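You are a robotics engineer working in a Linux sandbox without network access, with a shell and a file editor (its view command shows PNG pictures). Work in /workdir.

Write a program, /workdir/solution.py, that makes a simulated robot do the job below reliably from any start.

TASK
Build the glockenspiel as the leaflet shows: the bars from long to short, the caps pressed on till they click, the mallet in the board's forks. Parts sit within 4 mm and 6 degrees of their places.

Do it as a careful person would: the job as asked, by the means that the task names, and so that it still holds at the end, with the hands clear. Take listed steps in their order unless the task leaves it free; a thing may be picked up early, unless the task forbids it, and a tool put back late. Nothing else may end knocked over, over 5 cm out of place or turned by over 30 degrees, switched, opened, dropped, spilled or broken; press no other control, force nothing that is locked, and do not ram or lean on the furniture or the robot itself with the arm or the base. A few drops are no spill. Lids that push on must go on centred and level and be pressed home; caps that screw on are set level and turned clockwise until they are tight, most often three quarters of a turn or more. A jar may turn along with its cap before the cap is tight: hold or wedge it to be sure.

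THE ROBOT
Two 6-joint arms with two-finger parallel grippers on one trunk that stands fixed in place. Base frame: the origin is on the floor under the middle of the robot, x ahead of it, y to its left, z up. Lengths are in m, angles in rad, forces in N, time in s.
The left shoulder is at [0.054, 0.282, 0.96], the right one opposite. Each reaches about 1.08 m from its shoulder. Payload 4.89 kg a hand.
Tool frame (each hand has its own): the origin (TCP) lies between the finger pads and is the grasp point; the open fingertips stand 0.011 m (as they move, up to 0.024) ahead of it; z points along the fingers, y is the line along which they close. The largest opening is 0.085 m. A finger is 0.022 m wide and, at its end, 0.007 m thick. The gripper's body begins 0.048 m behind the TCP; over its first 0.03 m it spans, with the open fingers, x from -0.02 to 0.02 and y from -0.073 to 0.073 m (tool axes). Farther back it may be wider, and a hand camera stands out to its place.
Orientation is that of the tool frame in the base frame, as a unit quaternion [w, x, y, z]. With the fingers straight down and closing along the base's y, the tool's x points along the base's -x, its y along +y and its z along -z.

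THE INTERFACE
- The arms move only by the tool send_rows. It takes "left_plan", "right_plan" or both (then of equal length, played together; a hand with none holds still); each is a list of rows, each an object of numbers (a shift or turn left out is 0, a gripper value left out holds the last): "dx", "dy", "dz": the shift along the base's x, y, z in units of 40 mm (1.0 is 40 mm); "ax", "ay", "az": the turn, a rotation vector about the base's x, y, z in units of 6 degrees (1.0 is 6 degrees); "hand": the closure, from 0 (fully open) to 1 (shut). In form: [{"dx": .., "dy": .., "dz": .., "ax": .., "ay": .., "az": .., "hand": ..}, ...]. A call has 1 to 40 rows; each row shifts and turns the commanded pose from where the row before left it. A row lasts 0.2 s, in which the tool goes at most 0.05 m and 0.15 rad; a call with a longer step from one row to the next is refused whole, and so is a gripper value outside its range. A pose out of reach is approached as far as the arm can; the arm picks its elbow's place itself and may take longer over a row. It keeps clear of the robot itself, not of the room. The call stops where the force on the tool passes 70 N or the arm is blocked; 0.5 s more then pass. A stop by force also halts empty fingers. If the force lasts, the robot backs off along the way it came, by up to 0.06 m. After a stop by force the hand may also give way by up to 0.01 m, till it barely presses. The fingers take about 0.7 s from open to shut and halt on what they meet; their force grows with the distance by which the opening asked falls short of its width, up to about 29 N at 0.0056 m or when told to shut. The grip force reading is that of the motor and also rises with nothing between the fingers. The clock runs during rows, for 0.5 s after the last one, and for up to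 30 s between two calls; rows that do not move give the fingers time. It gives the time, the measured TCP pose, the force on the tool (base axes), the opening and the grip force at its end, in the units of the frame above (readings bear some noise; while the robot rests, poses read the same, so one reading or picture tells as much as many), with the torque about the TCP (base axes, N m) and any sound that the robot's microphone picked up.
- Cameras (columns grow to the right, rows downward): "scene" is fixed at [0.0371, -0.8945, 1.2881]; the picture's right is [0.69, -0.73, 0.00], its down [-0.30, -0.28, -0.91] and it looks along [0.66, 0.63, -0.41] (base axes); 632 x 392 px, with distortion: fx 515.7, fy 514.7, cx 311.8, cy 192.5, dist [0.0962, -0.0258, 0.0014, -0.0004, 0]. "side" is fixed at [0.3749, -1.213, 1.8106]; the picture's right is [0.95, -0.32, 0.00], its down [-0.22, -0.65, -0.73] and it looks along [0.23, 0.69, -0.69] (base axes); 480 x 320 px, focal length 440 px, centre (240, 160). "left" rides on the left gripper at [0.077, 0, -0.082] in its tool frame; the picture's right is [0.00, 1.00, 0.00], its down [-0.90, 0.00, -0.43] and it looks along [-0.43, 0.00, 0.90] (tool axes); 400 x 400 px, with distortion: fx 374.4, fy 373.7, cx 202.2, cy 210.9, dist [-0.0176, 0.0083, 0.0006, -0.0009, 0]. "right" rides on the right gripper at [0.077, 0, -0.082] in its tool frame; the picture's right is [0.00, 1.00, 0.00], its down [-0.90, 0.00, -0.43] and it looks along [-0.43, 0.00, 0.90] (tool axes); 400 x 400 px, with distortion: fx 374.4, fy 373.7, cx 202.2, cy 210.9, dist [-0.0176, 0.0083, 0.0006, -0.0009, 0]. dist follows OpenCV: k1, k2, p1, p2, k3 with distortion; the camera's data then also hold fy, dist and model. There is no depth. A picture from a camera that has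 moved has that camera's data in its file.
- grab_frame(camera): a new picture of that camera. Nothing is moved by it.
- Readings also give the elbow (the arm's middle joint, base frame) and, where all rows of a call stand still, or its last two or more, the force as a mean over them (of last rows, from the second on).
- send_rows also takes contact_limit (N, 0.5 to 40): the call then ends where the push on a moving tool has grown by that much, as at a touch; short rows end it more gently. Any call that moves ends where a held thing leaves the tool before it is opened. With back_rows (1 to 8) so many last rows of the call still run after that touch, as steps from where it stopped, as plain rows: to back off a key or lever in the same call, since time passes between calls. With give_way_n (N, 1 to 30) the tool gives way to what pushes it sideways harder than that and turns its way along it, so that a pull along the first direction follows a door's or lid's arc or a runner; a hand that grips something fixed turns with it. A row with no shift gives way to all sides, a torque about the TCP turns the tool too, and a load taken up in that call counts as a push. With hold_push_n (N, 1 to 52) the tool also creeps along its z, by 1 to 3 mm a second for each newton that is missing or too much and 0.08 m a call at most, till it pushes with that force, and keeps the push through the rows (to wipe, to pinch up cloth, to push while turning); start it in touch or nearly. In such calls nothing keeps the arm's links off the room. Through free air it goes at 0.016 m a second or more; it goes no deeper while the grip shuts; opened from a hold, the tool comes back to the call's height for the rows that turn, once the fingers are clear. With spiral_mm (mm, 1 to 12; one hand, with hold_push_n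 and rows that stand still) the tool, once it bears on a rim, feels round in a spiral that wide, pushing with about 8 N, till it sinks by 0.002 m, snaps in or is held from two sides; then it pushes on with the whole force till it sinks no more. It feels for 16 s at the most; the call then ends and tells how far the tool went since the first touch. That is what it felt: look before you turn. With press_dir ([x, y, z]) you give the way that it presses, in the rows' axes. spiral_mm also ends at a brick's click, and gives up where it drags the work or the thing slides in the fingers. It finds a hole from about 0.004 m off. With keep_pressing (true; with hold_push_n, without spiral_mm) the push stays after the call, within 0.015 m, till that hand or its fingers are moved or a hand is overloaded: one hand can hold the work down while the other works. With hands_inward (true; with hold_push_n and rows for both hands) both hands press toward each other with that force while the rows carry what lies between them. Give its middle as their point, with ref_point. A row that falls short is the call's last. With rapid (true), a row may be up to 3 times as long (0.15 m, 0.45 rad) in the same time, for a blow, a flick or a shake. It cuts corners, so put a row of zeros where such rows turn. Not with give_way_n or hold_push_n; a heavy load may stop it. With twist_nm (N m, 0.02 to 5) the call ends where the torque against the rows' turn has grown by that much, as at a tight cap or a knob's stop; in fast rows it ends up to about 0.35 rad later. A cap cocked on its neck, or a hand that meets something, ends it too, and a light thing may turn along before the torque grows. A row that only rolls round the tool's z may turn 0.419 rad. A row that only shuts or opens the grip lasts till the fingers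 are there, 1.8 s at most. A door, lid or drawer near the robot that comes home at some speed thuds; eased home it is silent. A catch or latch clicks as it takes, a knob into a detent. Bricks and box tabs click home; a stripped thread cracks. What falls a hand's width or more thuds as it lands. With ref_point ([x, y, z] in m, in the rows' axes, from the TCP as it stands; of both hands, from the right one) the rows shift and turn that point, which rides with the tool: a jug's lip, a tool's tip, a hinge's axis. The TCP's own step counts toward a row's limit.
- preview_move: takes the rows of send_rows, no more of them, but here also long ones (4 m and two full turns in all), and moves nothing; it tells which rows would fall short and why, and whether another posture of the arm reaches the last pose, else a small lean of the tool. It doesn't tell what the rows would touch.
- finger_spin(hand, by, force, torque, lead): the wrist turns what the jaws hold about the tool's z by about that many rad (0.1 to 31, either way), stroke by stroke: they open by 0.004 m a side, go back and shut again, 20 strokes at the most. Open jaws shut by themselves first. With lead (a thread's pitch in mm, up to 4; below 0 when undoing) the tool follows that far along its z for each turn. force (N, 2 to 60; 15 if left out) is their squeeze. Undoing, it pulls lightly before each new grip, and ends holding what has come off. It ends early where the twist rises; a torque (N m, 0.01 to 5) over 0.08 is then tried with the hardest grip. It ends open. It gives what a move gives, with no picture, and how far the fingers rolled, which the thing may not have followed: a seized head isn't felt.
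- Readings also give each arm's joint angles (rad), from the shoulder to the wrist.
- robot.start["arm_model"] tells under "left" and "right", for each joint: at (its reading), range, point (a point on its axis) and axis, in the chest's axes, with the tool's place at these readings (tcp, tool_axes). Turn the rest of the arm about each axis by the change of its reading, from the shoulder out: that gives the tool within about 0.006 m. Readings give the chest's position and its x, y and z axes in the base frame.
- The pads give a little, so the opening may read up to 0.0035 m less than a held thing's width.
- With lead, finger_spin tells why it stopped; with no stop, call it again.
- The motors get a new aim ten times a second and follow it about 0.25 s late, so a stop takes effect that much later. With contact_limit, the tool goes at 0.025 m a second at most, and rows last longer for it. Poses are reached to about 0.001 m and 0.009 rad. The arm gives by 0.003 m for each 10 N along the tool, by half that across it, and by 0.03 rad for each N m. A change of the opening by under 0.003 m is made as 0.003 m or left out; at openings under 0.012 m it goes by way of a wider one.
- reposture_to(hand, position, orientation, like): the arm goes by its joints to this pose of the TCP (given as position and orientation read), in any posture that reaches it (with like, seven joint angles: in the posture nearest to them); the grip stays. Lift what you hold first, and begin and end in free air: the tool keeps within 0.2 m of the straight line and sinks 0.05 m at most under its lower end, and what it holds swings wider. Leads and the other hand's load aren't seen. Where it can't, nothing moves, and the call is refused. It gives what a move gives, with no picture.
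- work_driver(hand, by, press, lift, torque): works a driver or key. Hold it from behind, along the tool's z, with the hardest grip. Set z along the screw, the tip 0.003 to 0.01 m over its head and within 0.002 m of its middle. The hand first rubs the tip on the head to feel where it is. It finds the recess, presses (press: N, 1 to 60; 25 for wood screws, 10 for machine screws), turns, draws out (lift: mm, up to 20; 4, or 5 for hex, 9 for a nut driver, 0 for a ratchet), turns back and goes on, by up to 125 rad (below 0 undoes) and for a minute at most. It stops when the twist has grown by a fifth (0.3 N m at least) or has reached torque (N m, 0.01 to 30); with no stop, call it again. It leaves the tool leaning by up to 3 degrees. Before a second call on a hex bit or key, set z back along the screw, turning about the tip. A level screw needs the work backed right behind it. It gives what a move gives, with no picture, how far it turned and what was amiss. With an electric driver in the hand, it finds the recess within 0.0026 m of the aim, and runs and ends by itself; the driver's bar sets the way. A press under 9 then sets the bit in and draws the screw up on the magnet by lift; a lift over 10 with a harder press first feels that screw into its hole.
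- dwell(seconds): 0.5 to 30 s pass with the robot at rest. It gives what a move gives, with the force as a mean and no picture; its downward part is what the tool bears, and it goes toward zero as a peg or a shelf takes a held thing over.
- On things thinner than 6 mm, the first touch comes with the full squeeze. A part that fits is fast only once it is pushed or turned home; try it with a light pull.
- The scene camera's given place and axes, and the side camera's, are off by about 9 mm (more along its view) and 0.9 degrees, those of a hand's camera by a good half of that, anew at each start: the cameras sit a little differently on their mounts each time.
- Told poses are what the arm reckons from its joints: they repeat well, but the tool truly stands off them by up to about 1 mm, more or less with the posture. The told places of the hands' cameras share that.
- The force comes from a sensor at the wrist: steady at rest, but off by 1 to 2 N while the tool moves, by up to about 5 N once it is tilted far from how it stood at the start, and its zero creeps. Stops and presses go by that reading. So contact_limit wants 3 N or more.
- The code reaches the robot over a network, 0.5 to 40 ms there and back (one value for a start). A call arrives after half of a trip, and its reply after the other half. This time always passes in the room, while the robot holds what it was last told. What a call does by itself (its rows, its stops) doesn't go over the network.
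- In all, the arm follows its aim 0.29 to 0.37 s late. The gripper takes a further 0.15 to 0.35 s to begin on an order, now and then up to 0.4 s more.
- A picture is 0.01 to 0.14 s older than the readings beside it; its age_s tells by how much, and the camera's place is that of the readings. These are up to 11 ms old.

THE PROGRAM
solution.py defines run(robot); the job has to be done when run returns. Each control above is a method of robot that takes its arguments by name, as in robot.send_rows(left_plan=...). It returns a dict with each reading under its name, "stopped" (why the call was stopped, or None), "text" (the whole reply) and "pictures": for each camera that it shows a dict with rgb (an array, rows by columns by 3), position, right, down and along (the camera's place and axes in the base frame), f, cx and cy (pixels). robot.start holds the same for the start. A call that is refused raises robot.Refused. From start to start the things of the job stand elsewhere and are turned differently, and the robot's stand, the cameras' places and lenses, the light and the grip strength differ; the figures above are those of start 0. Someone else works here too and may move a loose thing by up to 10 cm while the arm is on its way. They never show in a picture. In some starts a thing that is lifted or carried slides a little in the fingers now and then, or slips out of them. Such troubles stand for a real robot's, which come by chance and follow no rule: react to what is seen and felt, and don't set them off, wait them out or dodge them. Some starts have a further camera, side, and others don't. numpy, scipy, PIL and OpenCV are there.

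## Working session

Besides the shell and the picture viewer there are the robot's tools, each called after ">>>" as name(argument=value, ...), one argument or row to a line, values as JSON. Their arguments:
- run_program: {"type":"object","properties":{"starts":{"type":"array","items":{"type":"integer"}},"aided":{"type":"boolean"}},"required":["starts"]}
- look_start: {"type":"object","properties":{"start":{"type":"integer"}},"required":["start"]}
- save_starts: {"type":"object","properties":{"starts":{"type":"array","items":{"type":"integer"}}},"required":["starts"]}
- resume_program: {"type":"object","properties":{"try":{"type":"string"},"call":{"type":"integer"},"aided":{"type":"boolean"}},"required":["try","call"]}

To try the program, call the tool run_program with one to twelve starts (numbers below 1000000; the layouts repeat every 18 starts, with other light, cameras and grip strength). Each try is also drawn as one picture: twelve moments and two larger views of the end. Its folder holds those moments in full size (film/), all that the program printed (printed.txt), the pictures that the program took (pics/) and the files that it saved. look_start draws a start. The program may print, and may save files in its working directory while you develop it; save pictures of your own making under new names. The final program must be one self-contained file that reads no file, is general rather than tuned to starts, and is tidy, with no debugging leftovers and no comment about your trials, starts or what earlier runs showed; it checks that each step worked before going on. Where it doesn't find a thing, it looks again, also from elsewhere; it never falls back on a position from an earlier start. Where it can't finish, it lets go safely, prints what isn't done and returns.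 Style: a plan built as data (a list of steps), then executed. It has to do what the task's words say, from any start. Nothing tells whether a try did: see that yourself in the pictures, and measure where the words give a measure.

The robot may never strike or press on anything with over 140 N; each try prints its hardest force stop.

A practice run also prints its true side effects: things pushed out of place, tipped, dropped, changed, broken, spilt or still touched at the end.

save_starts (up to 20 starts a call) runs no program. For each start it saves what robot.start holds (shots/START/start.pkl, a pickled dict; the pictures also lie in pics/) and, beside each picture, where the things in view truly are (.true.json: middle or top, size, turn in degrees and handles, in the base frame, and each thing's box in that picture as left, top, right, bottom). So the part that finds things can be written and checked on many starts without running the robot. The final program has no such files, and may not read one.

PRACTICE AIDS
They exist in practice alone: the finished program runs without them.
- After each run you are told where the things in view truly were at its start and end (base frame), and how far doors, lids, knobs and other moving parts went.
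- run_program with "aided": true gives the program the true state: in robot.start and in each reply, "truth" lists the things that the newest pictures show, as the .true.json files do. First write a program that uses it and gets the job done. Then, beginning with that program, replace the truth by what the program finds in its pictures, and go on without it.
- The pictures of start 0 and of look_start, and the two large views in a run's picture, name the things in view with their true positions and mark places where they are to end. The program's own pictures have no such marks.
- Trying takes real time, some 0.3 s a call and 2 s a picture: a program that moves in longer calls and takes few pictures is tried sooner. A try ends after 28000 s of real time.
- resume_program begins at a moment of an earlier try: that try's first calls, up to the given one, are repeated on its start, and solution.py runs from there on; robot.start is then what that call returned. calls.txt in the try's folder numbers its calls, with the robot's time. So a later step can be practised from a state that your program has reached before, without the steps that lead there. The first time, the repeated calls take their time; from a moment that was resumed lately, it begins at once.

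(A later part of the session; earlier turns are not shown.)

```bash
cd /workdir && cat src/f_grasps.py src/f_turning.py
```

```text
# ---------------------------------------------------------------- choosing a grasp

LEANS = np.arange(-15, 46, 5) * DEG
CANTS = np.array([0, -6, 6, -12, 12, -17, 17, -22, 22]) * DEG
SPARES = mm(16, 9)
RELEASE_SPARE = 7 * MM
# A bar is let go this far over its seat, since the fingers are as thick as the gap to the next bar.
DROPS = {"rail": 0.0, "bar": 7.5 * MM, "cap": 0.0, "mallet": 0.5 * MM}


@dataclass
class Grasp:
    """`held` is the part's pose in the tool frame; the turns say which of its like sides is taken and seated.

    With a `path` of tool poses, the part isn't seated but laid down along it.
    """
    part: Part
    arm: Arm
    held: np.ndarray
    width: float
    opening: float
    pick_turn: float = 0.0
    seat_turn: float = 0.0
    nudge: tuple = (0, 0, 0)
    path: list = None

    @property
    def load(self):
        return self.part.room(self.held)

    @property
    def pose(self):
        """The held part's pose in the base frame."""
        return self.arm.tool @ self.held


def grip_pose(hold, lean, cant, offset, facing, floor):
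    """The tool's pose in a part's frame: the covered piece of the pads centred on it, the tips over the floor."""
    tool = stance(facing, lean, cant)
    pad = apply(tool, [(x, 0, tip_reach(hold.width) - back) for x in np.linspace(-PAD_HALF, PAD_HALF, 12)
                       for back in np.linspace(0, PAD_LENGTH, 39)])
    lowest = min(apply(tool, corners(box))[:, 2].min() for box in finger_boxes(hold.width + SPARES[-1]))
    height = max(hold.low - hold.width / 4 * abs(np.sin(cant)) - pad[:, 2].min(), floor + 1.2 * MM - lowest)
    covered = pad[pad[:, 2] + height < max(hold.high, pad[:, 2].min() + height + MM)].mean(0)
    return shifted(tool, (offset - covered[0], -covered[1], height))


def over(tool, height, load=()):
    """The tool pose, raised as far as needed to have the hand and its load at this height or above."""
    lowest = min(apply(frame, corners(box))[:, 2].min() for frame, box in carried(tool, hand_room(0) + list(load)))
    return raised(tool, max(0, height - lowest))


def crowding(tool, opening, room):
    """A cost for how near the hand comes to things; infinite if it would touch one."""
    gap = gaps(carried(tool, hand_room(opening)), room).min(0)
    return np.inf if gap.min() < 0.3 * MM else 12 * np.sum(ramp(-gap, -6 * MM, 0) ** 2)


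def pinches(tool, width, room):
    """Tells whether the fingers, shutting to this width, would take hold of something in the room."""
    jaws = np.array([(-PAD_HALF, PAD_HALF), (-width / 2 - 4 * MM, width / 2 + 4 * MM), (0, tip_reach(width))])
    return gaps([(tool, jaws)], room).min() < 0


def strain(arm, tool):
    """A cost for how awkward a pose is for the arm; infinite if it is out of reach."""
    above = raised(tool, 30 * MM)
    if not arm.reaches(above):
        return np.inf
    stretch, roll = arm.posture(above)
    near_limit = max(ramp(stretch, 0.77, MOST_STRETCH), ramp(-stretch, -0.23, -LEAST_STRETCH))
    return 60 * near_limit ** 2 + 10 * stretch + 4 * roll ** 2


def best_turn(arm, frame, turns, grip, openings, room):
    """Cost, turn and opening with which the arm gets best at a part that lies at this pose."""
    tools = [turned(frame, turn) @ grip for turn in turns]
    options = [(strain(arm, tool) + 5 * rank, turn, opening, tool)
               for turn, tool in zip(turns, tools) for rank, opening in enumerate(openings)]
    best = np.inf, None, None
    for cost, turn, opening, tool in sorted(options, key=lambda option: option[0]):
        if cost < best[0]:
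            best = min(best, (cost + crowding(tool, opening, room), turn, opening), key=lambda option: option[0])
    return best


def ways_to_hold(part):
    """The ways to hold the part, the plainest first: cost, whether it is shallow, and lean, cant, offset, facing."""
    hold, thin = part.hold, part.kind in ("bar", "mallet")
    cants, depths = (CANTS, (False, True)) if thin else (CANTS[:1], (False,))
    if part.kind == "bar" and part.handled:  # it may lie on another, which mustn't come along
        depths = (True,)
    facings = {np.pi: 0, 0.0: 20} if part.kind == "mallet" else {0.0: 0}  # the camera is best on the ball's side
    liked_lean, offset_cost = (15, 0.7) if part.kind == "bar" else (5, 0.2)
    ways = []
    for shallow, lean, cant, offset, facing in product(depths, LEANS, cants, hold.offsets, facings):
        slant = abs(lean / DEG - liked_lean)
        cost = 0.5 * slant + 0.03 * slant ** 2 + 3 * abs(cant) / DEG + offset_cost * abs(offset - hold.offsets[0]) / MM
        ways.append((cost + facings[facing] + 50 * shallow, shallow, (lean, cant, offset, facing)))
    return sorted(ways)


def plan_grasp(part, goal, arms, room):
    """The easiest grasp by which one arm can take the part and bring it to the goal; None if there is none."""
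    hold = part.hold
    best_cost, best = np.inf, None
    for (cost, shallow, way), arm in product(ways_to_hold(part), arms):
        if cost >= best_cost:
            break
        grip = grip_pose(hold, *way, floor=part.boxes[0][2, 0] if shallow else arm.table - part.pose[2, 3])
        if min(gaps([(grip, box) for box in BODY_BOXES], part.room(np.eye(4))).flat) < 2 * MM:
            continue
        seat_cost, seat_turn, _ = best_turn(arm, raised(goal, DROPS[part.kind]), hold.turns, grip,
                                            [hold.width + RELEASE_SPARE], room)
        if cost + seat_cost < best_cost:
            turns = [turn for turn in hold.turns if not pinches(turned(part.pose, turn) @ grip, hold.width, room)]
            pick_cost, pick_turn, opening = best_turn(arm, part.pose, turns, grip, hold.width + SPARES, room)
            if cost + seat_cost + pick_cost < best_cost:
                best_cost = cost + seat_cost + pick_cost
                best = Grasp(part, arm, inverse(grip), hold.width, opening, pick_turn, seat_turn)
    return best


def plan_press(top, arms, room):
    """An arm, and the pose in which its shut fingertips bear on this point: if need be, with their rim."""
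    leans = sorted(LEANS, key=lambda lean: (lean < 0, abs(lean)))
    yaws = np.array([0, 30, -30, 60, -60, 90, -90]) * DEG
    for aside, yaw, lean, arm in product(mm(0, -6, 6, -10, 10), yaws, leans, arms):
        tool = stance(arm.bearing(top) + yaw, lean)
        tool = shifted(tool, top - apply(tool, (0.8 * PAD_HALF * np.sign(lean), aside, tip_reach(0))))
        if strain(arm, tool) < 25 + 4 * yaw ** 2 and crowding(raised(tool, 3 * MM), 0, room) < np.inf:
            return arm, tool
    raise Trouble("no hand gets at the cap's top")


# ---------------------------------------------------------------- turning a part that lies wrong
# It is taken at one lean of the tool and laid down at another; the difference turns it. Each pair of leans
# has its cost. Like leans only move it, to where the arm gets at it better.

CAP_LEANS = [(-55, 35, 0), (35, -55, 5), (-45, 35, 10), (-40, 35, 20), (30, -45, 25),
             (0, 0, 200), (15, 15, 200), (30, 15, 200), (30, 30, 200)]
RAIL_LEANS = [(8, -65, 0), (0, -68, 15), (0, 0, 200)]
BAR_LEANS = [(25, -75, 5), (35, -65, 0), (-35, 65, 10), (-45, 55, 10)]
# The piece of the table that has to be free for it, ahead and to the sides of the tool.
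CLEARINGS = {"cap": mm((-20, 20), (-20, 20), (0, 20)), "rail": mm((-15, 15), (-152, 152), (0, 30)),
             "bar": mm((-110, 100), (-20, 20), (0, 30))}


@dataclass
class Turning:
    """Its cost, the width between the pads, the tool's pose at the part, and its path in a clearing's frame."""
    cost: float
    width: float
    pick: np.ndarray
    path: list


def with_point_at(tool, point, place):
    """The tool, shifted to have a point of its own frame at this place."""
    return shifted(tool, place - apply(tool, point))


def touching_down(tool, load, x=0.0):
    """The tool, shifted to have the lowest edge of a box that it holds on the ground, at this x."""
    frame, box = load
    points = apply(tool @ frame, corners(box))
    return shifted(tool, (x, 0, -MM) - points[points[:, 2].argsort()[:2]].mean(0))


def cap_turnings(cap):
    """A cap is turned by about a quarter turn toward upright."""
    middle, top = apply(cap.pose, CAP_MIDDLE), cap.pose[:3, 2]
    along = np.arctan2(top[1], top[0])
    for first, second, cost in CAP_LEANS:
        lean, aside = first * DEG, first / 55 * 5 * MM
        depth = (5.3 * MM - (PAD_HALF - abs(aside)) * abs(np.sin(lean))) / np.cos(lean)
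        point = (aside, 0, tip_reach(cap.hold.width) - depth)
        drop = over(with_point_at(stance(0, second * DEG), point, CAP_MIDDLE), 1.5 * MM)
        for turn in np.arange(12) * 30 * DEG if top[2] < -0.9 or first == second else HALF_TURNS:
            pick = with_point_at(stance(along + turn, lean), point, middle)
            if (drop @ inverse(pick) @ cap.pose)[2, 2] > top[2] - 0.3:
                yield Turning(cost + 100 * abs(np.sin(2 * turn)) * np.hypot(*top[:2]), cap.hold.width, pick, [drop])


def rail_turnings(rail):
    """A rail on its side is taken by two of its pins, and turned so far that it settles upright."""
    ground = rail.pose @ inverse(ON_ITS_SIDE)
    pins = Hold((PIN_XS[1] - PIN_XS[0] + 4) * MM, 0, 16 * MM)
    for (first, second, cost), pair, side in product(RAIL_LEANS, (0, -1, 1, -2, 2), (1, -1)):
        grip = grip_pose(pins, first * DEG, 0, 0, side * np.pi / 2, 0)
        front = apply(grip, [(x, 0, tip_reach(pins.width)) for x in (-PAD_HALF, PAD_HALF)])[:, 1].max()
        pick = ground @ shifted(grip, (pair * BAR_PITCH * MM, -1.3 * MM - front, 0))
        drop = touching_down(stance(0, second * DEG), rail.room(inverse(pick) @ rail.pose)[0])
        if side == 1 or first == second:
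            yield Turning(cost + 15 * abs(pair), pins.width, pick, [over(drop, 1.5 * MM)])


def bar_turnings(bar):
    """A bar is taken by one end and set on the other, leaning over; it then swivels between the pads till it lies."""
    half = bar.boxes[0][0, 1]
    for (first, second, cost), turn in product(BAR_LEANS, HALF_TURNS):
        way, reach = np.sign(first), 2 * half - 15 * MM
        pivot = np.array([way * (half - reach), 0, BAR_TOP / 2 * MM])
        grip = grip_pose(bar.hold, first * DEG, 0, pivot[0], 0, 0)
        pick, point = turned(bar.pose, turn) @ grip, apply(inverse(grip), pivot)
        touch = touching_down(stance(0, second * DEG), bar.room(inverse(grip))[0], -way * 0.1)
        foot = apply(touch, point) * (1, 1, 0)
        path = [with_point_at(stance(0, second * DEG * (1 - share)), point,
                              foot + reach * np.array([way * np.sin(share * np.pi / 2), 0, np.cos(share * np.pi / 2)]))
                for share in np.arange(1, 7) / 6]
        yield Turning(cost, bar.hold.width, pick, [touch] + [over(tool, 3 * MM) for tool in path])
    for (cost, shallow, way), turn in product(ways_to_hold(bar), HALF_TURNS):
        if shallow:
            grip = grip_pose(bar.hold, *way, floor=0)
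            yield Turning(200 + cost, bar.hold.width, turned(bar.pose, turn) @ grip, [raised(grip, MM)])


def plan_turning(part, clearings, arms, room):
    """The easiest grasp that turns the part in one of the clearings (cost and frame); None if there is none."""
    turnings = {"cap": cap_turnings, "rail": rail_turnings, "bar": bar_turnings}[part.kind](part)
    best_cost, best = np.inf, None
    for turning, arm, spare in product(sorted(turnings, key=lambda turning: turning.cost), arms, SPARES):
        opening, held = turning.width + spare, inverse(turning.pick) @ part.pose
        cost = turning.cost + strain(arm, turning.pick) + (SPARES[0] - spare) / MM
        if cost >= best_cost or (cost := cost + crowding(turning.pick, opening, room)) >= best_cost:
            continue
        top = (turning.path[-1] @ held)[:3, 2]
        for more, frame in clearings:
            path = [frame @ tool for tool in turning.path]
            total = cost + more + 40 * (np.hypot(*top[:2]) + frame[:3, :3] @ top @ heading(arm.bearing(frame[:3, 3])))
            if total < best_cost and (total := total + max(strain(arm, path[end]) for end in (0, -1))) < best_cost:
                total += max(crowding(tool, turning.width + RELEASE_SPARE, room) for tool in path)
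                if total < best_cost:
                    best_cost, best = total, Grasp(part, arm, held, turning.width, opening, path=path)
    return best


def way_out(middle, room):
    """The level shift that takes a hemmed-in cap farthest from what stands round it."""
    def freedom(shift):
        way = [(level(middle + share * shift), mm((-5, 5), (-5, 5), (0, 5))) for share in (0.15, 0.3, 0.6, 1)]
        return np.clip(gaps(way, around).min(1), -20 * MM, 15 * MM) @ (4, 3, 2, 1)

    around = [(frame, box) for frame, box in room if apply(frame, corners(box))[:, 2].max() > middle[2] - 4 * MM]
    return max((32 * MM * heading(yaw) for yaw in np.arange(24) * 15 * DEG), key=freedom)
```

```bash
cd /workdir && cat src/g_bench.py
```

```text
# ---------------------------------------------------------------- the bench: what lies where

CRUISE = 62 * MM
CARRYING_PACE = 0.3  # so that what may fall doesn't roll or tumble far
ELBOW_ROOM = 0.65  # how far to either side of the board the room is taken to be free
# A look: its aim (ahead of a place, and toward the arm's side), the camera's distance, its yaw and lean in degrees.
BOARD_LOOKS = [(0, 0, 0.45, 0, 0), (0, 0.03, 0.33, -50, 10), (-0.05, 0, 0.3, 0, 30), (0, 0, 0.33, 70, 10),
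               (-0.14, 0, 0.33, 25, -15)]
STOCK_LOOKS = [(-0.14, 0.03, 0.38, 25, -15), (0.03, 0.03, 0.42, 0, 0), (0.1, 0.22, 0.42, 0, 0),
               (0.12, 0.42, 0.42, 10, 0), (-0.08, 0.42, 0.42, 10, -5), (-0.08, 0.22, 0.42, 30, -5)]
CAP_LOOKS = [(0, 0, 0.19, yaw, 15) for yaw in (-70, 0, 70)]
SEAT_LOOKS = [(0, 0, 0.28, -40, 10), (0, 0, 0.28, 0, 30), (0, 0, 0.28, 50, 10)]
SECOND_LOOKS = [(0, 0, 0.36, -30, 0), (0, 0, 0.36, 30, 20)]
LEAFLET_LOOKS = [(0.27, 0, 0.6, 5, 30), (0.27, 0, 0.6, 22, 30)]
SEARCH_SLANTS = [(0, -10), (50, 0)]  # yaw and lean

FIXED_SLACK = np.full(6, 1e-6)
FOUND_SLACK = slack((4, 4, 4), (2, 2, 3))
LEVEL_SLACK = slack((4, 4, 4), (0.1, 0.1, 0.1))
RESTING_SLACK = slack((4, 4, 0.3), (0.1, 0.1, 3))
FALLEN_SLACK = slack((4, 0.3, 4), (0.1, 3, 0.1))
BOARD_SLACK = slack((3, 3, 0.4), (0.1, 0.1, 1))
PLAY_SLACKS = {"rail": slack((0.4, 0.4, 0.05), (0.02, 0.02, 0.15)), "bar": slack((0.8, 0.8, 0.1), (0.1, 0.1, 0.8)),
               "cap": slack((0.6, 0.6, 0.3), (0.1, 0.1, 0.1)), "mallet": slack((2, 0.7, 0.7), (0.1, 0.3, 0.5))}
DOUBT_SLACK = slack((2, 2, 2), (2, 2, 2))
# The support and the number of edge points with which a loose part counts as found.
EVIDENCE = {"rail": (0.72, 40), "bar": (0.76, 40), "cap": (0.8, 15), "mallet": (0.6, 15)}
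HINT = (0.5, 10)
# How a cap may lie: how far it is tipped, and toward where (degrees).
CAP_LIES = [(0, 0), *product([90], range(0, 180, 15)), *product([45], range(0, 360, 30))]
WIDE, NARROW = (14, 9, 5, 3, 2), (5, 3, 2)


def merit(fit):
    """Ranks the fits of a loose part; one that has it resting on something known gets a bonus."""
    return fit.support * min(1, fit.count / 25) + 0.1 * (fit.slack[:3].min() < MM)


class Bench:
    """The arms, and what is known of the things on the table."""

    def __init__(self, robot):
        self.robot = robot
        self.arms = [Arm(robot, side) for side in ("left", "right")]
        self.board, self.mallet = make_board(), make_mallet()
        self.rails = [make_rail("red", 1), make_rail("green", -1)]
        self.bars = [make_bar(index) for index in range(8)]
        self.caps = [make_cap(index) for index in range(8)]
        self.parts = [*self.rails, *self.bars, *self.caps, self.mallet]
        self.leaflet = []
        self.stands = []  # places where a cap is known to stand on its hole
        self.mirages = []  # places where something only looked like a cap
        self.busy = None  # the arm that is out over the table

    @property
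    def table(self):
        return (self.busy or self.arms[0]).table

    @property
    def built(self):
        return [self.board] + [part for part in self.parts if part.fitted]

    @property
    def loose_caps(self):
        return [cap for cap in self.caps if not cap.fitted]

    def facing(self, place):
        """The frame on the table under this place whose x points away from the robot."""
        return level((*place[:2], self.table), np.arctan2(place[1], place[0]))

    def room(self, without=None):
        """The room that everything known takes, but for one part."""
        room = [(raised(np.eye(4), self.table), np.array([(-2, 2), (-2, 2), (-0.1, 0)]))] + self.leaflet
        if self.board.pose is not None:
            frame = self.facing(self.board.pose[:3, 3])
            room += [(frame, np.array([(-2, 2), (side * ELBOW_ROOM, side * 2), (0, 2)])) for side in (-1, 1)]
        for part in [self.board] + self.parts:
            if part.pose is not None and part is not without:
                room += part.room()
            if part.rack_pose is not None:
                room += [(part.rack_pose, box) for box in part.rack]
        return room

    def clearings(self, part):
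        """Frames on the table with room to turn the part, each after a cost for how tight it is; the best first."""
        frame, others = self.facing(self.board.pose[:3, 3]), self.room(without=part)[1:]
        step, yaws = (0.02, 24) if part.kind == "rail" else (0.04, 12)
        places = list(product(np.arange(-0.14, 0.15, 0.04), np.arange(-0.4, 0.41, step), [0]))
        found = []
        for yaw in np.arange(yaws) * 2 * np.pi / yaws:
            frames = [frame @ level(place, yaw) for place in places]
            spare = gaps([(free, CLEARINGS[part.kind]) for free in frames], others).min(1)
            found += [(40 * ramp(-gap, -25 * MM, 0), free) for gap, free in zip(spare, frames) if gap > 0]
        return sorted(found, key=lambda clearing: clearing[0])

    # ------------------------------------------------------------ getting about

    def park(self, arm):
        known = self.board.pose is not None
        swing = arm.bearing(self.board.pose[:3, 3]) + arm.sign * 35 * DEG if known else arm.bearing(arm.tool[:3, 3])
        self.travel(arm, arm.parking(swing), opening=FULL_OPENING)
        self.busy = None

    def park_all(self):
        for arm in self.ready_arms():
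            self.park(arm)

    def aloft(self, tool, load=()):
        return over(tool, self.table + CRUISE, load)

    def travel(self, arm, target, load=(), opening=None):
        """Go up, across and down to the target, by a way that is in reach and clear of the leaflet."""
        if self.busy not in (None, arm):
            self.park(self.busy)
        self.busy = arm
        start, end = self.aloft(arm.tool, load), self.aloft(target, load)
        shape = hand_room(arm.opening) + list(load)

        def fault(middle):
            way = [between(*leg, share) for leg in ((start, middle), (middle, end)) for share in np.arange(1, 6) / 6]
            near = [gaps(carried(tool, shape), self.leaflet).min() < 10 * MM for tool in way if self.leaflet]
            return sum(not arm.reaches(tool) for tool in way) + 10 * sum(near)

        half = between(start, end, 0.5)
        inward = -heading(arm.bearing(half[:3, 3]))
        middles = [pose(half[:3, 3] + pull * inward, turn_of(level((0, 0, 0), turn) @ half))
                   for turn in HALF_TURNS for pull in (0, 0.05, 0.1, 0.15, 0.2)]
        middle = self.aloft(middles[0] if fault(middles[0]) == 0 else min(middles, key=fault), load)
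        stopped = start[2, 3] > arm.tool[2, 3] + 3 * MM and arm.move(start, pace=0.5)
        stopped = stopped or arm.move(middle, end, target, pace=CARRYING_PACE if load else 1.0, opening=opening)
        if stopped and "left the tool" in stopped:
            raise Trouble("it slipped out of the fingers")
        if stopped or np.linalg.norm((arm.tool - target)[:3, 3]) > 10 * MM:
            raise Trouble(f"the {arm.side} arm didn't get through ({stopped or 'it fell short'})")

    def look_at(self, arm, target, distance, yaw=0.0, lean=0.0):
        """A view of the target, as near to the wished direction as the arm gets; None if it can't be had."""
        for more in np.arange(0, 46 * DEG - lean, 5 * DEG):
            tool = arm.viewpoint(target, distance, arm.bearing(target) + yaw * (1 - more / (70 * DEG)), lean + more)
            if arm.reaches(tool) and crowding(tool, FULL_OPENING, self.room()) == 0:
                self.travel(arm, tool, opening=FULL_OPENING)
                return arm.look()
        return None

    def tour(self, arm, looks, centre):
        """Views for a list of looks round `centre`."""
        frame = raised(self.facing(centre), centre[2] - self.table)
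        views = []
        for ahead, aside, distance, yaw, lean in looks:
            target = apply(frame, (ahead, arm.sign * aside, 0))
            views.append(self.look_at(arm, target, distance, arm.sign * yaw * DEG, lean * DEG))
        return [view for view in views if view]

    def nearer_arm(self, place):
        return min(self.arms, key=lambda arm: apart(arm.base, place) - 0.1 * (arm is self.busy))

    def ready_arms(self):
        """The arms, the one that is out over the table first."""
        return sorted(self.arms, key=lambda arm: arm is not self.busy)

    def arms_by_nearness(self):
        return sorted(self.arms, key=lambda arm: apart(arm.base, self.board.pose[:3, 3]))

    # ------------------------------------------------------------ surveys

    def board_guesses(self):
        """Places where the board may be, the likeliest first: from the scene camera, then between the hands."""
        picture = self.robot.grab_frame(camera="scene")["pictures"]["scene"]
        view = View(picture, Camera(gains=grey_balance([picture])))
        middle = np.mean([self.robot.start[f"{arm.side}_position"] for arm in self.arms], axis=0)
        fits = [measure(self.board.outline, guess, slack((20, 20, 5), (1, 1, 5)), [view], (6, 4, 3, 2))
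                for guess in spot(self.board.patches[0], [view], np.r_[middle[:2], self.table], 0.7, most=5, least=0.1)]
        seen = [fit.pose[:3, 3] for fit in sorted(fits, key=lambda fit: -fit.support) if fit.good(0.5, 50)]
        ahead = np.arctan2(middle[1], middle[0])
        return seen + [0.8 * heading(ahead + turn * DEG) + self.table * UP for turn in (0, -10, 10, -20, 20)]

    def find_board(self):
        self.park_all()
        for place in self.board_guesses():
            for view in self.tour(self.nearer_arm(place), BOARD_LOOKS[:1], place):
                view.camera.gains = grey_balance([view.picture])
                for guess in spot(self.board.patches[0], [view], np.r_[place[:2], self.table], 0.4):
                    fit = measure(self.board.outline, guess, slack((10, 10, 20), (1, 1, 3)), [view], WIDE)
                    if fit.good(0.72, 280):
                        self.board.pose = level(fit.pose[:3, 3], yaw_of(fit.pose))
                        self.park_all()
                        return
        raise Trouble("the board is nowhere to be seen")

    def calibrate(self, arm):
        """Learn the camera's mounting and the table's height from views of the bare board and of the fingers."""
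        views = self.tour(arm, BOARD_LOOKS, self.board.pose[:3, 3])
        if len(views) < 3:
            return
        arm.camera.gains = grey_balance([view.picture for view in views])
        guess = (spot(self.board.patches[0], views, self.board.pose[:3, 3], 0.35, most=1) or [self.board.pose])[0]
        fit = Fit(self.board.outline, guess, slack((10, 10, 20), (0.05, 0.05, 3)), views)
        solve([fit], (20, 14, 10, 6, 4), arm.camera)
        pads = [Fit([Pads(arm.opening)], view.told @ inverse(arm.mount), FIXED_SLACK, [View(view.picture, arm.camera)])
                for view in views]
        solve([fit, *pads], (12, 8, 5, 3, 2, 2), arm.camera)
        if not fit.good(0.8, 600):
            arm.camera.offset = np.eye(4)
            raise Trouble(f"the {arm.side} camera's views of the board don't agree")
        self.board.pose, arm.table = forks_ahead(fit.pose, views), fit.pose[2, 3]

    def find_leaflet(self):
        for arm in self.arms_by_nearness():
            pair = self.tour(arm, LEAFLET_LOOKS, self.board.pose[:3, 3] + 0.1 * UP)
            self.leaflet = leaflet_room(standing_points(*pair), arm.table) if len(pair) == 2 else []
            if self.leaflet:
                return

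    def take_stock(self):
        """Look over the whole table, and find the instrument and all loose parts anew."""
        loose, centre = [part for part in self.parts if not part.fitted], self.board.pose[:3, 3]
        views = [view for arm in self.arms_by_nearness() for view in self.tour(arm, STOCK_LOOKS, centre)]
        self.follow_board(views)
        centre, self.mirages = self.board.pose[:3, 3], []
        for part in loose:
            part.pose = None
        for part in loose:
            if part.kind != "cap":
                self.find(part, views, centre, 0.72)
        for cap, fit in zip(self.loose_caps, self.candidates(make_cap(0), views, centre, 0.72, most=40)):
            cap.pose = fit.pose

    def find_parts(self):
        self.take_stock()
        self.stands = [cap.pose[:3, 3] for cap in self.caps if cap.pose is not None]
        for part in self.parts:
            if part.pose is None:
                try:
                    self.search(part)
                except Trouble as trouble:
                    print(f"To be looked for again at its turn: {trouble}.")

    # ------------------------------------------------------------ loose parts

    def among_others(self, part, frame):
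        """The part's outline at this pose, less what other parts hide."""
        outline = part.side_outline if part.fallen(frame) else part.outline
        return [Piece(outline, carried(inverse(frame), self.room(without=part)[1:]))]

    def measure_loose(self, part, guess, views, reaches=WIDE):
        """Fit a loose part as lying the way it is guessed to, or higher or tilted if that fits much better."""
        rest = min(self.table + np.array(part.rests), key=lambda height: abs(height - guess[2, 3]))
        if abs(rest - guess[2, 3]) < 3.5 * MM and tilt_of(guess) < 2 * DEG:
            guess = level((*guess[:2, 3], rest), yaw_of(guess))
        outline = self.among_others(part, guess)
        fit = measure(outline, guess, FALLEN_SLACK if part.fallen(guess) else RESTING_SLACK, views, reaches)
        if part.kind != "cap" and not fit.good(0.9):
            free = measure(outline, fit.pose, LEVEL_SLACK if part.kind == "mallet" else FOUND_SLACK, views, reaches)
            sunk = self.table - apply(free.pose, corners(part.boxes[0]))[:, 2].min()
            fit = free if free.support > fit.support + 0.1 and sunk < 4 * MM else fit
        return fit

    def other_caps(self, cap):
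        """The middles of the other caps that are known."""
        return [apply(other.pose, CAP_MIDDLE) for other in self.caps if other is not cap and other.pose is not None]

    def may_lie(self, part, guess):
        """Whether something may bear the part at this pose, and a cap's place isn't another's or a mirage's."""
        bearers = [self.room()[0]] + [box for other in self.built if other.kind != "cap" for box in other.room()]
        known = self.other_caps(part) + self.mirages if part.kind == "cap" else []
        borne = part.rack or gaps(part.room(raised(guess, -3 * MM)), bearers).min() < 0
        return borne and all(apart(guess[:3, 3], place) > CAPS_APART for place in known)

    def candidates(self, part, views, centre, reach, most=12, evidence=None):
        """Good fits of the part round `centre` where no other part is known to be, the best first."""
        fits = []
        for patch, rest in product(part.patches, part.rests):
            guesses = spot(patch, views, np.r_[centre[:2], self.table + rest], reach, most)
            for guess, lie in product(guesses, patch.lies):
                near = showing(views, guess[:3, 3])
                if near and self.may_lie(part, guess @ lie):
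                    fits.append(self.measure_loose(part, guess @ lie, near, NARROW if part.kind == "cap" else WIDE))
                    if part.kind == "mallet" and fits[-1].good(0.6):
                        aim_stick(fits[-1], np.pi)
            if part.kind != "cap" and any(fit.good(0.9, 60) for fit in fits):
                break
        others = [other for other in [self.board] + self.parts if other is not part and other.pose is not None]
        if part.kind == "cap":
            taken = [box for other in others for box in other.room()]
        else:
            taken = [other.room()[0] for other in others if other.kind != "cap"]
        for fit in sorted(fits, key=merit, reverse=True):
            if fit.good(*evidence or EVIDENCE[part.kind]) and gaps(part.room(fit.pose), taken).min() > -3 * MM:
                taken += part.room(fit.pose)
                yield fit

    def find(self, part, views, centre, reach, evidence=None):
        fit = next(self.candidates(part, views, centre, reach, evidence=evidence), None)
        part.pose = fit.pose if fit else None
        if fit and abs(fit.pose[2, 3] - self.table - part.rests[0]) < 3 * MM:
            part.rack_pose = fit.pose
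        return fit is not None

    def confirm(self, part, view):
        """Measure a loose part in a close view; tells whether it lies where it was thought to."""
        was = part.pose
        fit = self.measure_loose(part, was, [view])
        if fit.good(0.55 if part.kind == "cap" else 0.65):
            part.pose = fit.pose
            return np.linalg.norm((part.pose - was)[:3, 3]) < 7 * MM
        if not self.find(part, [view], was[:3, 3], 0.2):
            self.search(part, was[:3, 3])
        return False

    def stands_upright(self, cap):
        return cap.pose is not None and any(apart(cap.pose[:3, 3], place) < 6 * MM for place in self.stands)

    def forget_stand(self, part):
        self.stands = [place for place in self.stands if apart(part.pose[:3, 3], place) > 6 * MM]

    def lie_of(self, cap, middle, views):
        """The pose of a cap that these close views show near this place; None if they show none."""
        lies = [tipped(level((*middle[:2], rest), yaw * DEG), tip * DEG) for rest in self.table + np.array(cap.rests)
                if abs(rest - middle[2]) < 20 * MM for tip, yaw in CAP_LIES]
        barred = [place - middle for place in self.other_caps(cap)]
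        score, found = max((match(self.among_others(cap, lie), lie, views, barred) for lie in lies),
                           key=lambda tried: tried[0])
        support = np.mean([self.measure_loose(cap, found, [view], NARROW).support for view in views])
        return hole_end(found, views) if score + support > 1.15 and tint(found, views) < 0.27 else None

    def examine(self, cap):
        """See from close by how a cap lies; tells whether it is there at all."""
        middle = apply(cap.pose, CAP_MIDDLE)
        views = self.tour(self.nearer_arm(middle), CAP_LOOKS, middle)
        self.forget_stand(cap)
        cap.pose = self.lie_of(cap, middle, views) if views else None
        if cap.pose is None:
            self.mirages.append(middle)
        elif tilt_of(cap.pose) < 10 * DEG:
            self.stands.append(cap.pose[:3, 3])
        return cap.pose is not None

    def follow_up(self, part, view, place, evidence):
        """Take a closer look at what may be the part in this view; tells whether it is found."""
        if part.kind == "cap":
            while self.find(part, [view], place, 0.25, evidence):
                if self.examine(part):
                    return True
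        elif self.find(part, [view], place, 0.25, evidence):
            place = part.pose[:3, 3]
            views = self.tour(self.nearer_arm(place), SECOND_LOOKS, place)
            return self.find(part, views, place, 0.25)
        return False

    def search(self, part, near=None):
        """Look for a part round `near`, then all over the table: for a plain sight of it, then for any hint."""
        frame = self.facing(self.board.pose[:3, 3])
        places = [apply(frame, (ahead, aside, 0)) for ahead in (-0.14, 0.1) for aside in (-0.4, -0.2, 0, 0.2, 0.4)]
        looks = []
        if near is not None:
            places.sort(key=lambda place: apart(place, near))
            looks += product(SEARCH_SLANTS, [np.r_[near[:2], self.table]], [HINT])
        looks += [*product(SEARCH_SLANTS[:1], places, [EVIDENCE[part.kind]]), *product(SEARCH_SLANTS, places, [HINT])]
        for (yaw, lean), place, evidence in looks:
            arm = self.nearer_arm(place)
            view = self.look_at(arm, place, 0.34, arm.sign * yaw * DEG, lean * DEG)
            if view and self.follow_up(part, view, place, evidence):
                return
        raise Trouble(f"the {part.name} is nowhere to be seen")

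    # ------------------------------------------------------------ the instrument

    def measure_built(self, views, guess, doubted):
        """Fits for the board and all that is on it: first as one rigid thing, then each part within its play."""
        def outline(part):
            others = [box for other in self.built if other is not part for box in other.room()]
            return [Piece(part.outline, carried(inverse(part.pose), others))]

        board = Fit(outline(self.board), level((*guess[:2, 3], self.table), yaw_of(guess)), BOARD_SLACK, views)
        fits = {part: Fit(outline(part), part.seat, FIXED_SLACK, views, board) for part in self.built[1:]}
        solve([board, *fits.values()], WIDE[:3])
        for part, fit in fits.items():
            fit.slack = DOUBT_SLACK if part in doubted else PLAY_SLACKS[part.kind]
        solve([board, *fits.values()], NARROW)
        if self.mallet in doubted:
            aim_stick(fits[self.mallet], 8 * DEG, 6 * DEG if len(views) > 1 else 0, bias=0.3)
        return {self.board: board, **fits}

    def track(self, views, doubted=(), elsewhere=()):
        """Measure the instrument where it was, or at the one of some other poses that the views bear out best.

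        Gives each part's fit, or None if the views don't show it there.
        """
        def support(fits):
            sure = [fit for part, fit in fits.items() if part not in doubted]
            return sum(fit.found for fit in sure) / max(33, sum(fit.visible for fit in sure))

        fits = max((self.measure_built(views, guess, doubted) for guess in (self.board.pose, *elsewhere)), key=support)
        if support(fits) < 0.6:
            return None
        for part, fit in fits.items():
            part.pose = fit.pose
        return fits

    def follow_board(self, views):
        """Measure the instrument, also where it has been moved since it was last seen."""
        was = self.board.pose
        views = showing(views, was[:3, 3], most=4)
        spotted = [guess if guess[:2, 0] @ was[:2, 0] > 0 else turned(guess, np.pi)
                   for guess in spot(self.board.patches[0], views, was[:3, 3], 0.4, most=2, least=0.1)]
        if not self.track(views, elsewhere=spotted):
            raise Trouble("the board isn't to be seen")

    def goal(self, part):
        """Where the part belongs now: bars and caps go by the pins, the rest by the board."""
        seat = self.board.pose @ part.seat
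        if part.kind in ("bar", "cap") and all(rail.fitted for rail in self.rails):
            index = (self.bars if part.kind == "bar" else self.caps).index(part)
            back, front = (apply(rail.pose, mm(PIN_XS[index], 0, FELT_TOP)) for rail in self.rails)
            if part.kind == "cap":
                return level(back + BAR_TOP * MM * UP, yaw_of(seat))
            return level((back + front) / 2, np.arctan2(*(back - front)[1::-1]))
        return seat
```

```bash
cd /workdir && cat src/h_build.py src/e_arms.py
```

```text
# ---------------------------------------------------------------- building

POISE = 22 * MM
TOUCH, HEAVIEST = 5.0, 4.0
WIPE_PUSH, FEEL_PUSH, CAP_PUSH = 8.0, 12.0, 52.0
DOWN = [0, 0, -1]
# Shifts to try where a part won't go on: first along it, where the camera tells its place least well.
NUDGES = [mm(x, y, 0) for x, y in ((0, 0), (0, 0), (1.5, 0), (-1.5, 0), (0, 1.5), (0, -1.5))]
# Where, from its seat, the camera first looks for a part over whose seat little of the instrument shows.
FIRST_SIGHTS = {"rail": mm(-PEG_X, 0, 0), "mallet": mm(60, 45, 0)}
HELD_SLACKS = {"rail": slack((2, 0.7, 0.7), (0.5, 1.5, 0.5)), "bar": slack((3, 0.7, 1.5), (1.5, 3, 0.7)),
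               "cap": slack((3, 0.7, 0.4), (1, 2, 0.01)), "mallet": slack((3, 0.4, 2), (0.01, 3, 0.3))}


def sits_right(part, fit):
    most = slack((3, 2.5, 4), (90, 2.6, 1.6)) if part.kind == "mallet" else slack((3, 3, 3), (4, 3, 4))
    return bool(fit.good(0.5, 10) and np.all(np.abs(fit.off) < most))


class Builder:
    """Takes the parts and fits them, one at a time."""

    def __init__(self, bench):
        self.bench = bench
        self.grasp = None
        self.taken_from = None  # the pose that the last part had when it was taken
        self.left_at = None  # the place where it left the hand

    # ------------------------------------------------------------ taking a part

    def easiest_grasp(self, part):
        """A grasp for the part, or None; of the caps, which are all alike, for the nearest upright one."""
        bench, goal = self.bench, self.bench.goal(part)
        alike = [cap for cap in bench.loose_caps if bench.stands_upright(cap)] if part.kind == "cap" else [part]
        for place in sorted((other.pose for other in alike), key=lambda place: apart(place[:3, 3], goal[:3, 3])):
            other = next(other for other in bench.parts if other.pose is place)
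            other.pose, part.pose = part.pose, place
            if grasp := plan_grasp(part, goal, bench.arms, bench.room(without=part)):
                return grasp
        return None

    def turning_grasp(self, part):
        bench = self.bench
        return plan_turning(part, bench.clearings(part), bench.arms, bench.room(without=part))

    def choose(self, part):
        if part.kind != "cap" and part.pose is None:
            self.bench.search(part, self.left_at)
        grasp = self.turning_grasp(part) if part.face_down or part.fallen(part.pose) else self.easiest_grasp(part)
        if grasp is None and part.kind == "cap":
            self.retrieve(part)
            grasp = self.easiest_grasp(part)
        if grasp is None:
            raise Trouble(f"no hand gets at the {part.name}")
        return grasp

    def approach(self, grasp):
        part = grasp.part
        part.pose = turned(part.pose, grasp.pick_turn)
        self.bench.travel(grasp.arm, self.bench.aloft(part.pose @ inverse(grasp.held)), opening=grasp.opening)

    def pick(self, part):
        """Take the part in hand, turning it first if it lies wrong."""
        for _ in range(7):
            grasp = self.choose(part)
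            self.approach(grasp)
            view = grasp.arm.look()
            if not self.bench.confirm(part, view):
                continue
            in_doubt = part.kind == "bar" and part.handled and part.flips < 2 and not grasp.path
            if in_doubt and not shows_letter(part.pose, view):
                part.face_down = True
                continue
            self.grab(grasp)
            if not grasp.path:
                return self.see_held()
            self.turn_over()
        raise Trouble(f"the {part.name} can't be got to lie right")

    def grab(self, grasp):
        """Go down on the part from above, shut the fingers on it, and feel that it comes up alone."""
        arm, part = grasp.arm, grasp.part
        tool = part.pose @ inverse(grasp.held)
        self.bench.forget_stand(part)
        arm.move(raised(tool, 30 * MM))
        unladen = arm.burden
        if arm.move(tool, contact_limit=TOUCH):
            raise Trouble(f"the fingers met something on their way to the {part.name}")
        arm.grip(0.0)
        grasp.held = inverse(arm.tool) @ part.pose
        self.grasp, self.taken_from = grasp, part.pose
        part.pose, part.handled, part.face_down = None, True, False
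        if not self.holding():
            self.release()
            raise Trouble(f"the fingers didn't shut on the {part.name}")
        arm.move(raised(tool, 12 * MM), pace=0.3)
        if arm.burden - unladen > HEAVIEST:
            arm.move(tool, pace=0.3)
            self.release()
            raise Trouble(f"the fingers hold more than the {part.name}")

    def holding(self):
        return -4.5 * MM < self.grasp.arm.opening - self.grasp.width < 3 * MM

    def see_held(self):
        """Measure how the part lies in the hand; gives the view, less what the part hides."""
        grasp, part = self.grasp, self.grasp.part
        if not self.holding():
            raise Trouble(f"the {part.name} isn't in the hand")
        view = grasp.arm.look()
        stayed, slid = (measure(part.outline, grasp.pose, HELD_SLACKS[part.kind], [view], reaches)
                        for reaches in (NARROW, (24, *WIDE)))
        fit = slid if slid.support > stayed.support + 0.04 and slid.found > stayed.found else stayed
        if fit.good(0.7, 7):
            grasp.held = inverse(grasp.arm.tool) @ fit.pose
        elif part.kind in ("rail", "bar"):  # a cap may not show on a dark ground, nor a ball behind the fingers
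            raise Trouble(f"the {part.name} doesn't lie in the hand as it should")
        return view.behind(part.room(grasp.pose))

    # ------------------------------------------------------------ seating it

    def seat(self, height=0.0):
        """The pose that the held part has when it is this high over its seat."""
        grasp = self.grasp
        return raised(turned(self.bench.goal(grasp.part), grasp.seat_turn) @ pose(grasp.nudge), height)

    def miss(self, height):
        """How far the held part's corners are from where they would be this high over its seat: aside, and up."""
        ends = corners(self.grasp.part.boxes[0])
        off = apply(self.grasp.pose, ends) - apply(self.seat(height), ends)
        return apart(off, 0).max(), np.abs(off[:, 2]).max()

    def align(self):
        """Bring the held part right over its seat, measuring both in the same pictures."""
        bench, grasp, arm = self.bench, self.grasp, self.grasp.arm
        first = self.seat(50 * MM) @ inverse(grasp.held)
        if grasp.part.kind in FIRST_SIGHTS:
            aim = apply(self.seat(), FIRST_SIGHTS[grasp.part.kind])
            first = shifted(first, aim - apply(first @ arm.mount, (0, -0.04, 0.24)))
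        bench.travel(arm, bench.aloft(first, grasp.load), grasp.load)
        views = []
        for _ in range(4):
            views = views[:1] + [self.see_held()]
            if not bench.track(views):
                raise Trouble("the board isn't where it was")
            aside, up = self.miss(POISE)
            if aside < 0.9 * MM and up < 3 * MM:
                return
            target = self.seat(POISE) @ inverse(grasp.held)
            if aside > 10 * MM:
                bench.travel(arm, raised(target, 25 * MM), grasp.load)
            arm.settle(target, apply(grasp.held, corners(grasp.part.boxes[0])))

    def lower(self):
        """Lower the held part onto its pegs or pins; tells whether it went on."""
        grasp, arm, drop = self.grasp, self.grasp.arm, DROPS[self.grasp.part.kind]
        arm.move(raised(arm.tool, self.seat(drop)[2, 3] - grasp.pose[2, 3]), contact_limit=TOUCH)
        if grasp.part.kind == "cap":
            if self.miss(0)[1] > 6 * MM:
                arm.send([{}] * 6, hold_push_n=FEEL_PUSH, press_dir=DOWN, spiral_mm=3)
                self.bench.track([self.see_held()])
            aside, up = self.miss(0)
            return arm.snapped or (self.holding() and aside < 4.5 * MM and up < 6 * MM)
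        self.see_held()
        aside, up = self.miss(drop)
        return aside < 2.5 * MM + apart(grasp.nudge, 0) and up < 4 * MM

    def release(self):
        """Open the fingers a little and draw them up."""
        arm = self.grasp.arm
        arm.grip(max(self.grasp.width, arm.opening, 8 * MM) + RELEASE_SPARE)
        self.grasp, self.left_at = None, arm.tool[:3, 3]
        arm.move(raised(arm.tool, 50 * MM), pace=0.4)

    def inspect(self, part, arm):
        """Tells whether the part is seen on its seat: from where the hand is, or else from round about."""
        bench, goal = self.bench, self.bench.goal(part)
        views = [arm.look()]
        for looks in ([], SEAT_LOOKS):
            part.pose, part.fitted = goal, True
            fits = bench.track(views + bench.tour(arm, looks, goal[:3, 3]), doubted=[part])
            if fits and sits_right(part, fits[part]):
                return True
        part.pose, part.fitted = None, False
        return False

    def fit(self, part):
        if part.fitted:
            return
        self.pick(part)
        for arm in self.bench.arms:
            arm.snapped = False
        arm = self.grasp.arm
        for self.grasp.nudge in NUDGES:
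            self.align()
            if self.lower():
                break
        else:
            raise Trouble(f"the {part.name} won't go on")
        self.release()
        if not self.inspect(part, arm):
            raise Trouble(f"the {part.name} doesn't sit right")

    def touch_top(self, cap):
        """Set the shut fingertips of one hand on a cap; gives that arm."""
        top = apply(cap.pose, CAP_MIDDLE) + CAP_MIDDLE
        arm, tool = plan_press(top, self.bench.ready_arms(), self.bench.room(without=cap))
        self.bench.travel(arm, raised(tool, 15 * MM), opening=0.0)
        arm.move(raised(tool, -3 * MM), contact_limit=TOUCH)
        return arm

    def press(self, cap):
        """Press a cap home. It has to have clicked by then, since it was taken."""
        self.fit(cap)
        arm = self.touch_top(cap)
        arm.send([{}] * 8, hold_push_n=CAP_PUSH, press_dir=DOWN)
        arm.move(raised(arm.tool, 40 * MM), pace=0.5)
        if not any(arm.snapped for arm in self.bench.arms):
            raise Trouble(f"the {cap.name} didn't click")

    def review(self):
        """Look over the whole instrument; the rails, now covered, are judged by the bars on them."""
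        bench, centre = self.bench, self.bench.board.pose[:3, 3] + BARS_TOP * MM * UP
        shown = [part for part in bench.parts if part.kind != "rail"]
        views = bench.tour(bench.nearer_arm(centre), SEAT_LOOKS, centre)
        fits = bench.track(views, doubted=shown)
        amiss = [part.name for part in shown if not (fits and sits_right(part, fits[part]))]
        if amiss:
            raise Trouble("not seen in place: " + ", ".join(amiss))

    # ------------------------------------------------------------ after a mishap

    def retrieve(self, cap):
        """Find a cap, and work on it till it stands on its hole where it can be taken."""
        bench = self.bench
        for _ in range(7):
            if cap.pose is None or not bench.examine(cap):
                bench.search(cap, self.left_at)
            if bench.stands_upright(cap):
                if plan_grasp(cap, bench.goal(cap), bench.arms, bench.room(without=cap)):
                    return
                self.draw_out(cap)
            elif grasp := self.turning_grasp(cap):
                self.approach(grasp)
                self.grab(grasp)
                self.turn_over()
            else:
                self.draw_out(cap)
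        raise Trouble("a fallen cap couldn't be stood up")

    def turn_over(self):
        """Lay the held part down along its grasp's path. Only a cap is taken to stay where it is put."""
        grasp, arm = self.grasp, self.grasp.arm
        touch, *sweep = grasp.path
        arm.move(raised(arm.tool, touch[2, 3] - arm.table + 30 * MM), pace=0.4)
        self.set_down(touch, *sweep)
        grasp.part.flips += bool(sweep)
        if grasp.part.kind != "cap":
            grasp.part.pose = None

    def draw_out(self, cap):
        """Wipe a cap that the fingers can't get round out into the open."""
        middle = apply(cap.pose, CAP_MIDDLE)
        shift = way_out(middle, self.bench.room(without=cap))
        arm = self.touch_top(cap)
        self.bench.forget_stand(cap)
        cap.pose, self.left_at = None, middle + shift
        arm.send([{}] * 3, hold_push_n=WIPE_PUSH, press_dir=DOWN)
        arm.move(shifted(arm.tool, shift), pace=0.08, hold_push_n=WIPE_PUSH, press_dir=DOWN)
        arm.move(raised(arm.tool, 40 * MM), pace=0.4)

    def regroup(self, part=None):
        """Find everything anew, and see to the caps that don't stand where they stood.

        A part that left the hand near its seat is looked for there first.
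        """
        bench = self.bench
        if part and part.handled and apart(self.left_at, bench.goal(part)[:3, 3]) < 80 * MM:
            self.inspect(part, bench.nearer_arm(self.left_at))
        bench.take_stock()
        for cap in bench.loose_caps:
            if part in bench.caps and not bench.stands_upright(cap):
                try:
                    self.retrieve(cap)
                except Trouble as trouble:
                    print(f"Leaving a cap for later: {trouble}.")
                    self.put_back()

    def set_down(self, tool, *sweep):
        arm = self.grasp.arm
        self.bench.travel(arm, raised(tool, 25 * MM), self.grasp.load)
        arm.move(tool, contact_limit=TOUCH)
        if sweep:
            arm.move(*sweep, pace=0.25, contact_limit=5 * TOUCH)
        self.grasp.part.pose = self.grasp.pose
        self.release()

    def put_back(self):
        """Set down what the hand still holds where it was taken from."""
        if self.grasp and self.grasp.arm.opening > 2 * MM:
            self.set_down(raised(self.taken_from @ inverse(self.grasp.held), -2 * MM))
        elif self.grasp:
            self.grasp, self.left_at = None, self.grasp.arm.tool[:3, 3]


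# ---------------------------------------------------------------- the plan

TRIES = 7


@dataclass
class Step:
    """What is to be done, the action that does and checks it, and what goes before another try."""
    words: str
    action: callable
    subject: tuple = ()
    afresh: callable = None


def make_plan(bench, builder):
    plan = [Step("find the board", bench.find_board)]
    plan += [Step(f"calibrate the {arm.side} camera", bench.calibrate, (arm,)) for arm in bench.arms]
    plan += [Step("find the leaflet", bench.find_leaflet), Step("find the parts", bench.find_parts)]
    for part in bench.parts:
        plan.append(Step(f"fit the {part.name}", builder.fit, (part,), builder.regroup))
        if part.kind == "cap":
            plan.append(Step(f"press the {part.name} home", builder.press, (part,), builder.regroup))
    return plan + [Step("check the instrument", builder.review, (), builder.regroup)]


def carry_out(step, builder):
    """Tells whether the step worked, at once or at a later try."""
    for attempt in range(TRIES):
        try:
            builder.put_back()
            if attempt and step.afresh:
                step.afresh(*step.subject)
            step.action(*step.subject)
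            return True
        except (Trouble, builder.bench.robot.Refused) as trouble:
            print(f"Trying to {step.words}: {trouble}.")
    return False


def run(robot):
    bench = Bench(robot)
    builder = Builder(bench)
    plan = make_plan(bench, builder)
    while plan and carry_out(plan[0], builder):
        plan.pop(0)
    if plan:
        print("Not done:", "; ".join(step.words for step in plan))
    carry_out(Step("clear the hands", bench.park_all), builder)


# ---------------------------------------------------------------- the arms

ROW_SHIFT, ROW_TURN, CALL_ROWS = 40 * MM, 6 * DEG, 40
FLANGE, WRIST_SIDE, WRIST_AHEAD = 0.242, 0.134, 0.1
LEAST_STRETCH, MOST_STRETCH, MOST_ROLL = 0.18, 0.808, 160 * DEG
USUAL_TABLE = 0.72  # only where the search begins: each arm measures the table's height for itself


class Trouble(Exception):
    """Something went wrong that another try may mend."""


def between(start, end, share):
    """The pose this share of the way from one pose to another."""
    matrix = pose(turn=share * turn_of(end @ inverse(start))) @ start
    matrix[:3, 3] = start[:3, 3] + share * (end - start)[:3, 3]
    return matrix


def rows_between(start, end, pace):
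    """Rows that lead straight from one pose to another; at pace 1 they are as long as is still smooth."""
    shift, turn = (end - start)[:3, 3] / ROW_SHIFT, turn_of(end @ inverse(start)) / ROW_TURN
    count = int(max(np.linalg.norm(shift), np.linalg.norm(turn) / 1.25) / pace) + 1
    return [dict(zip(("dx", "dy", "dz", "ax", "ay", "az"), (np.r_[shift, turn] / count).tolist()))] * count


class Arm:
    """One arm with its gripper and camera."""

    def __init__(self, robot, side):
        self.robot, self.side, self.reading = robot, side, robot.start
        self.sign = 1 if side == "left" else -1
        self.base = np.add(robot.start["chest position"], robot.start["arm_model"][side]["point"][0])
        self.camera, self.table = Camera(), USUAL_TABLE
        self.snapped = self.bumped = False
        self.mount = inverse(self.tool) @ told_pose(robot.start["pictures"][side])

    def read(self, name):
        return self.reading[f"{self.side}_{name}"]

    @property
    def tool(self):
        return pose(self.read("position"), Rotation.from_quat(np.roll(self.read("orientation"), -1)).as_rotvec())

    @property
    def opening(self):
        return self.read("width")

    @property
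    def burden(self):
        return -self.read("contact_force")[2]

    def posture(self, tool):
        """How far the arm is stretched, and its wrist rolled, with the tool at this pose."""
        wrist = tool[:3, 3] - FLANGE * tool[:3, 2] - self.base
        swing = np.arctan2(wrist[1], wrist[0]) + self.sign * np.arcsin(min(1, WRIST_SIDE / np.hypot(*wrist[:2])))
        link = unit(np.cross(tool[:3, 2], heading(swing + np.pi / 2)))
        forearm_end = wrist - WRIST_AHEAD * link
        stretch = np.hypot(forearm_end @ heading(swing), forearm_end[2])
        return stretch, np.arctan2(link @ tool[:3, 1], -link @ tool[:3, 0])

    def reaches(self, tool):
        stretch, roll = self.posture(tool)
        return LEAST_STRETCH < stretch < MOST_STRETCH and abs(roll) < MOST_ROLL

    def bearing(self, place):
        return np.arctan2(*(place - self.base)[1::-1])

    def send(self, rows, **options):
        """Play the rows; tells why they were stopped, if they were."""
        for first in range(0, len(rows), CALL_ROWS):
            plan = {f"{self.side}_plan": rows[first:first + CALL_ROWS]}
            self.reading = self.robot.send_rows(**plan, **options)
            self.snapped |= any(sound in str(self.reading.get("heard")) for sound in ("snap", "click"))
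            if self.reading["stopped"]:
                self.bumped |= "passed its limit" in self.reading["stopped"]
                return self.reading["stopped"]
        return None

    def move(self, *poses, pace=1.0, opening=None, **options):
        """Go straight from pose to pose, setting the opening on the way if one is given; after a bump, by feel."""
        if self.bumped:
            options.setdefault("contact_limit", 15.0)
        rows = [row for leg in zip((self.tool, *poses), poses) for row in rows_between(*leg, pace)]
        if opening is not None:
            rows[0] = {**rows[0], "hand": 1 - opening / FULL_OPENING}
        return self.send(rows, **options)

    def grip(self, opening):
        self.send([{"hand": 1 - opening / FULL_OPENING}])

    def look(self):
        picture = self.robot.grab_frame(camera=self.side)["pictures"][self.side]
        return View(picture, self.camera).behind([(self.tool, box) for box in finger_boxes(self.opening)])

    def settle(self, target, points):
        """Go to the target, and anew from above till these points of the tool's frame are right over their places."""
        self.move(target, pace=0.4)
        for _ in range(5):
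            if apart(apply(self.tool, points), apply(target, points)).max() < 0.45 * MM:
                return
            aim = between(self.tool, target, 0.7)
            self.move(raised(aim, 8 * MM) @ pose(turn=np.array([0.7, 0.7, 1.2]) * DEG), aim, pace=0.12)

    def parking(self, swing):
        """A pose close to the arm's base and high up, in this direction or farther out."""
        swing = self.sign * max(self.sign * swing, 5 * DEG)
        return shifted(stance(swing), self.base + 0.38 * heading(swing) + 0.17 * UP)

    def viewpoint(self, target, distance, yaw, lean, cant=0.0):
        """The tool pose at which the camera has the target in the clear middle of its picture."""
        tool = stance(yaw, lean, cant)
        return shifted(tool, target - apply(tool @ self.mount, (0, -0.08 * distance, distance)))
```

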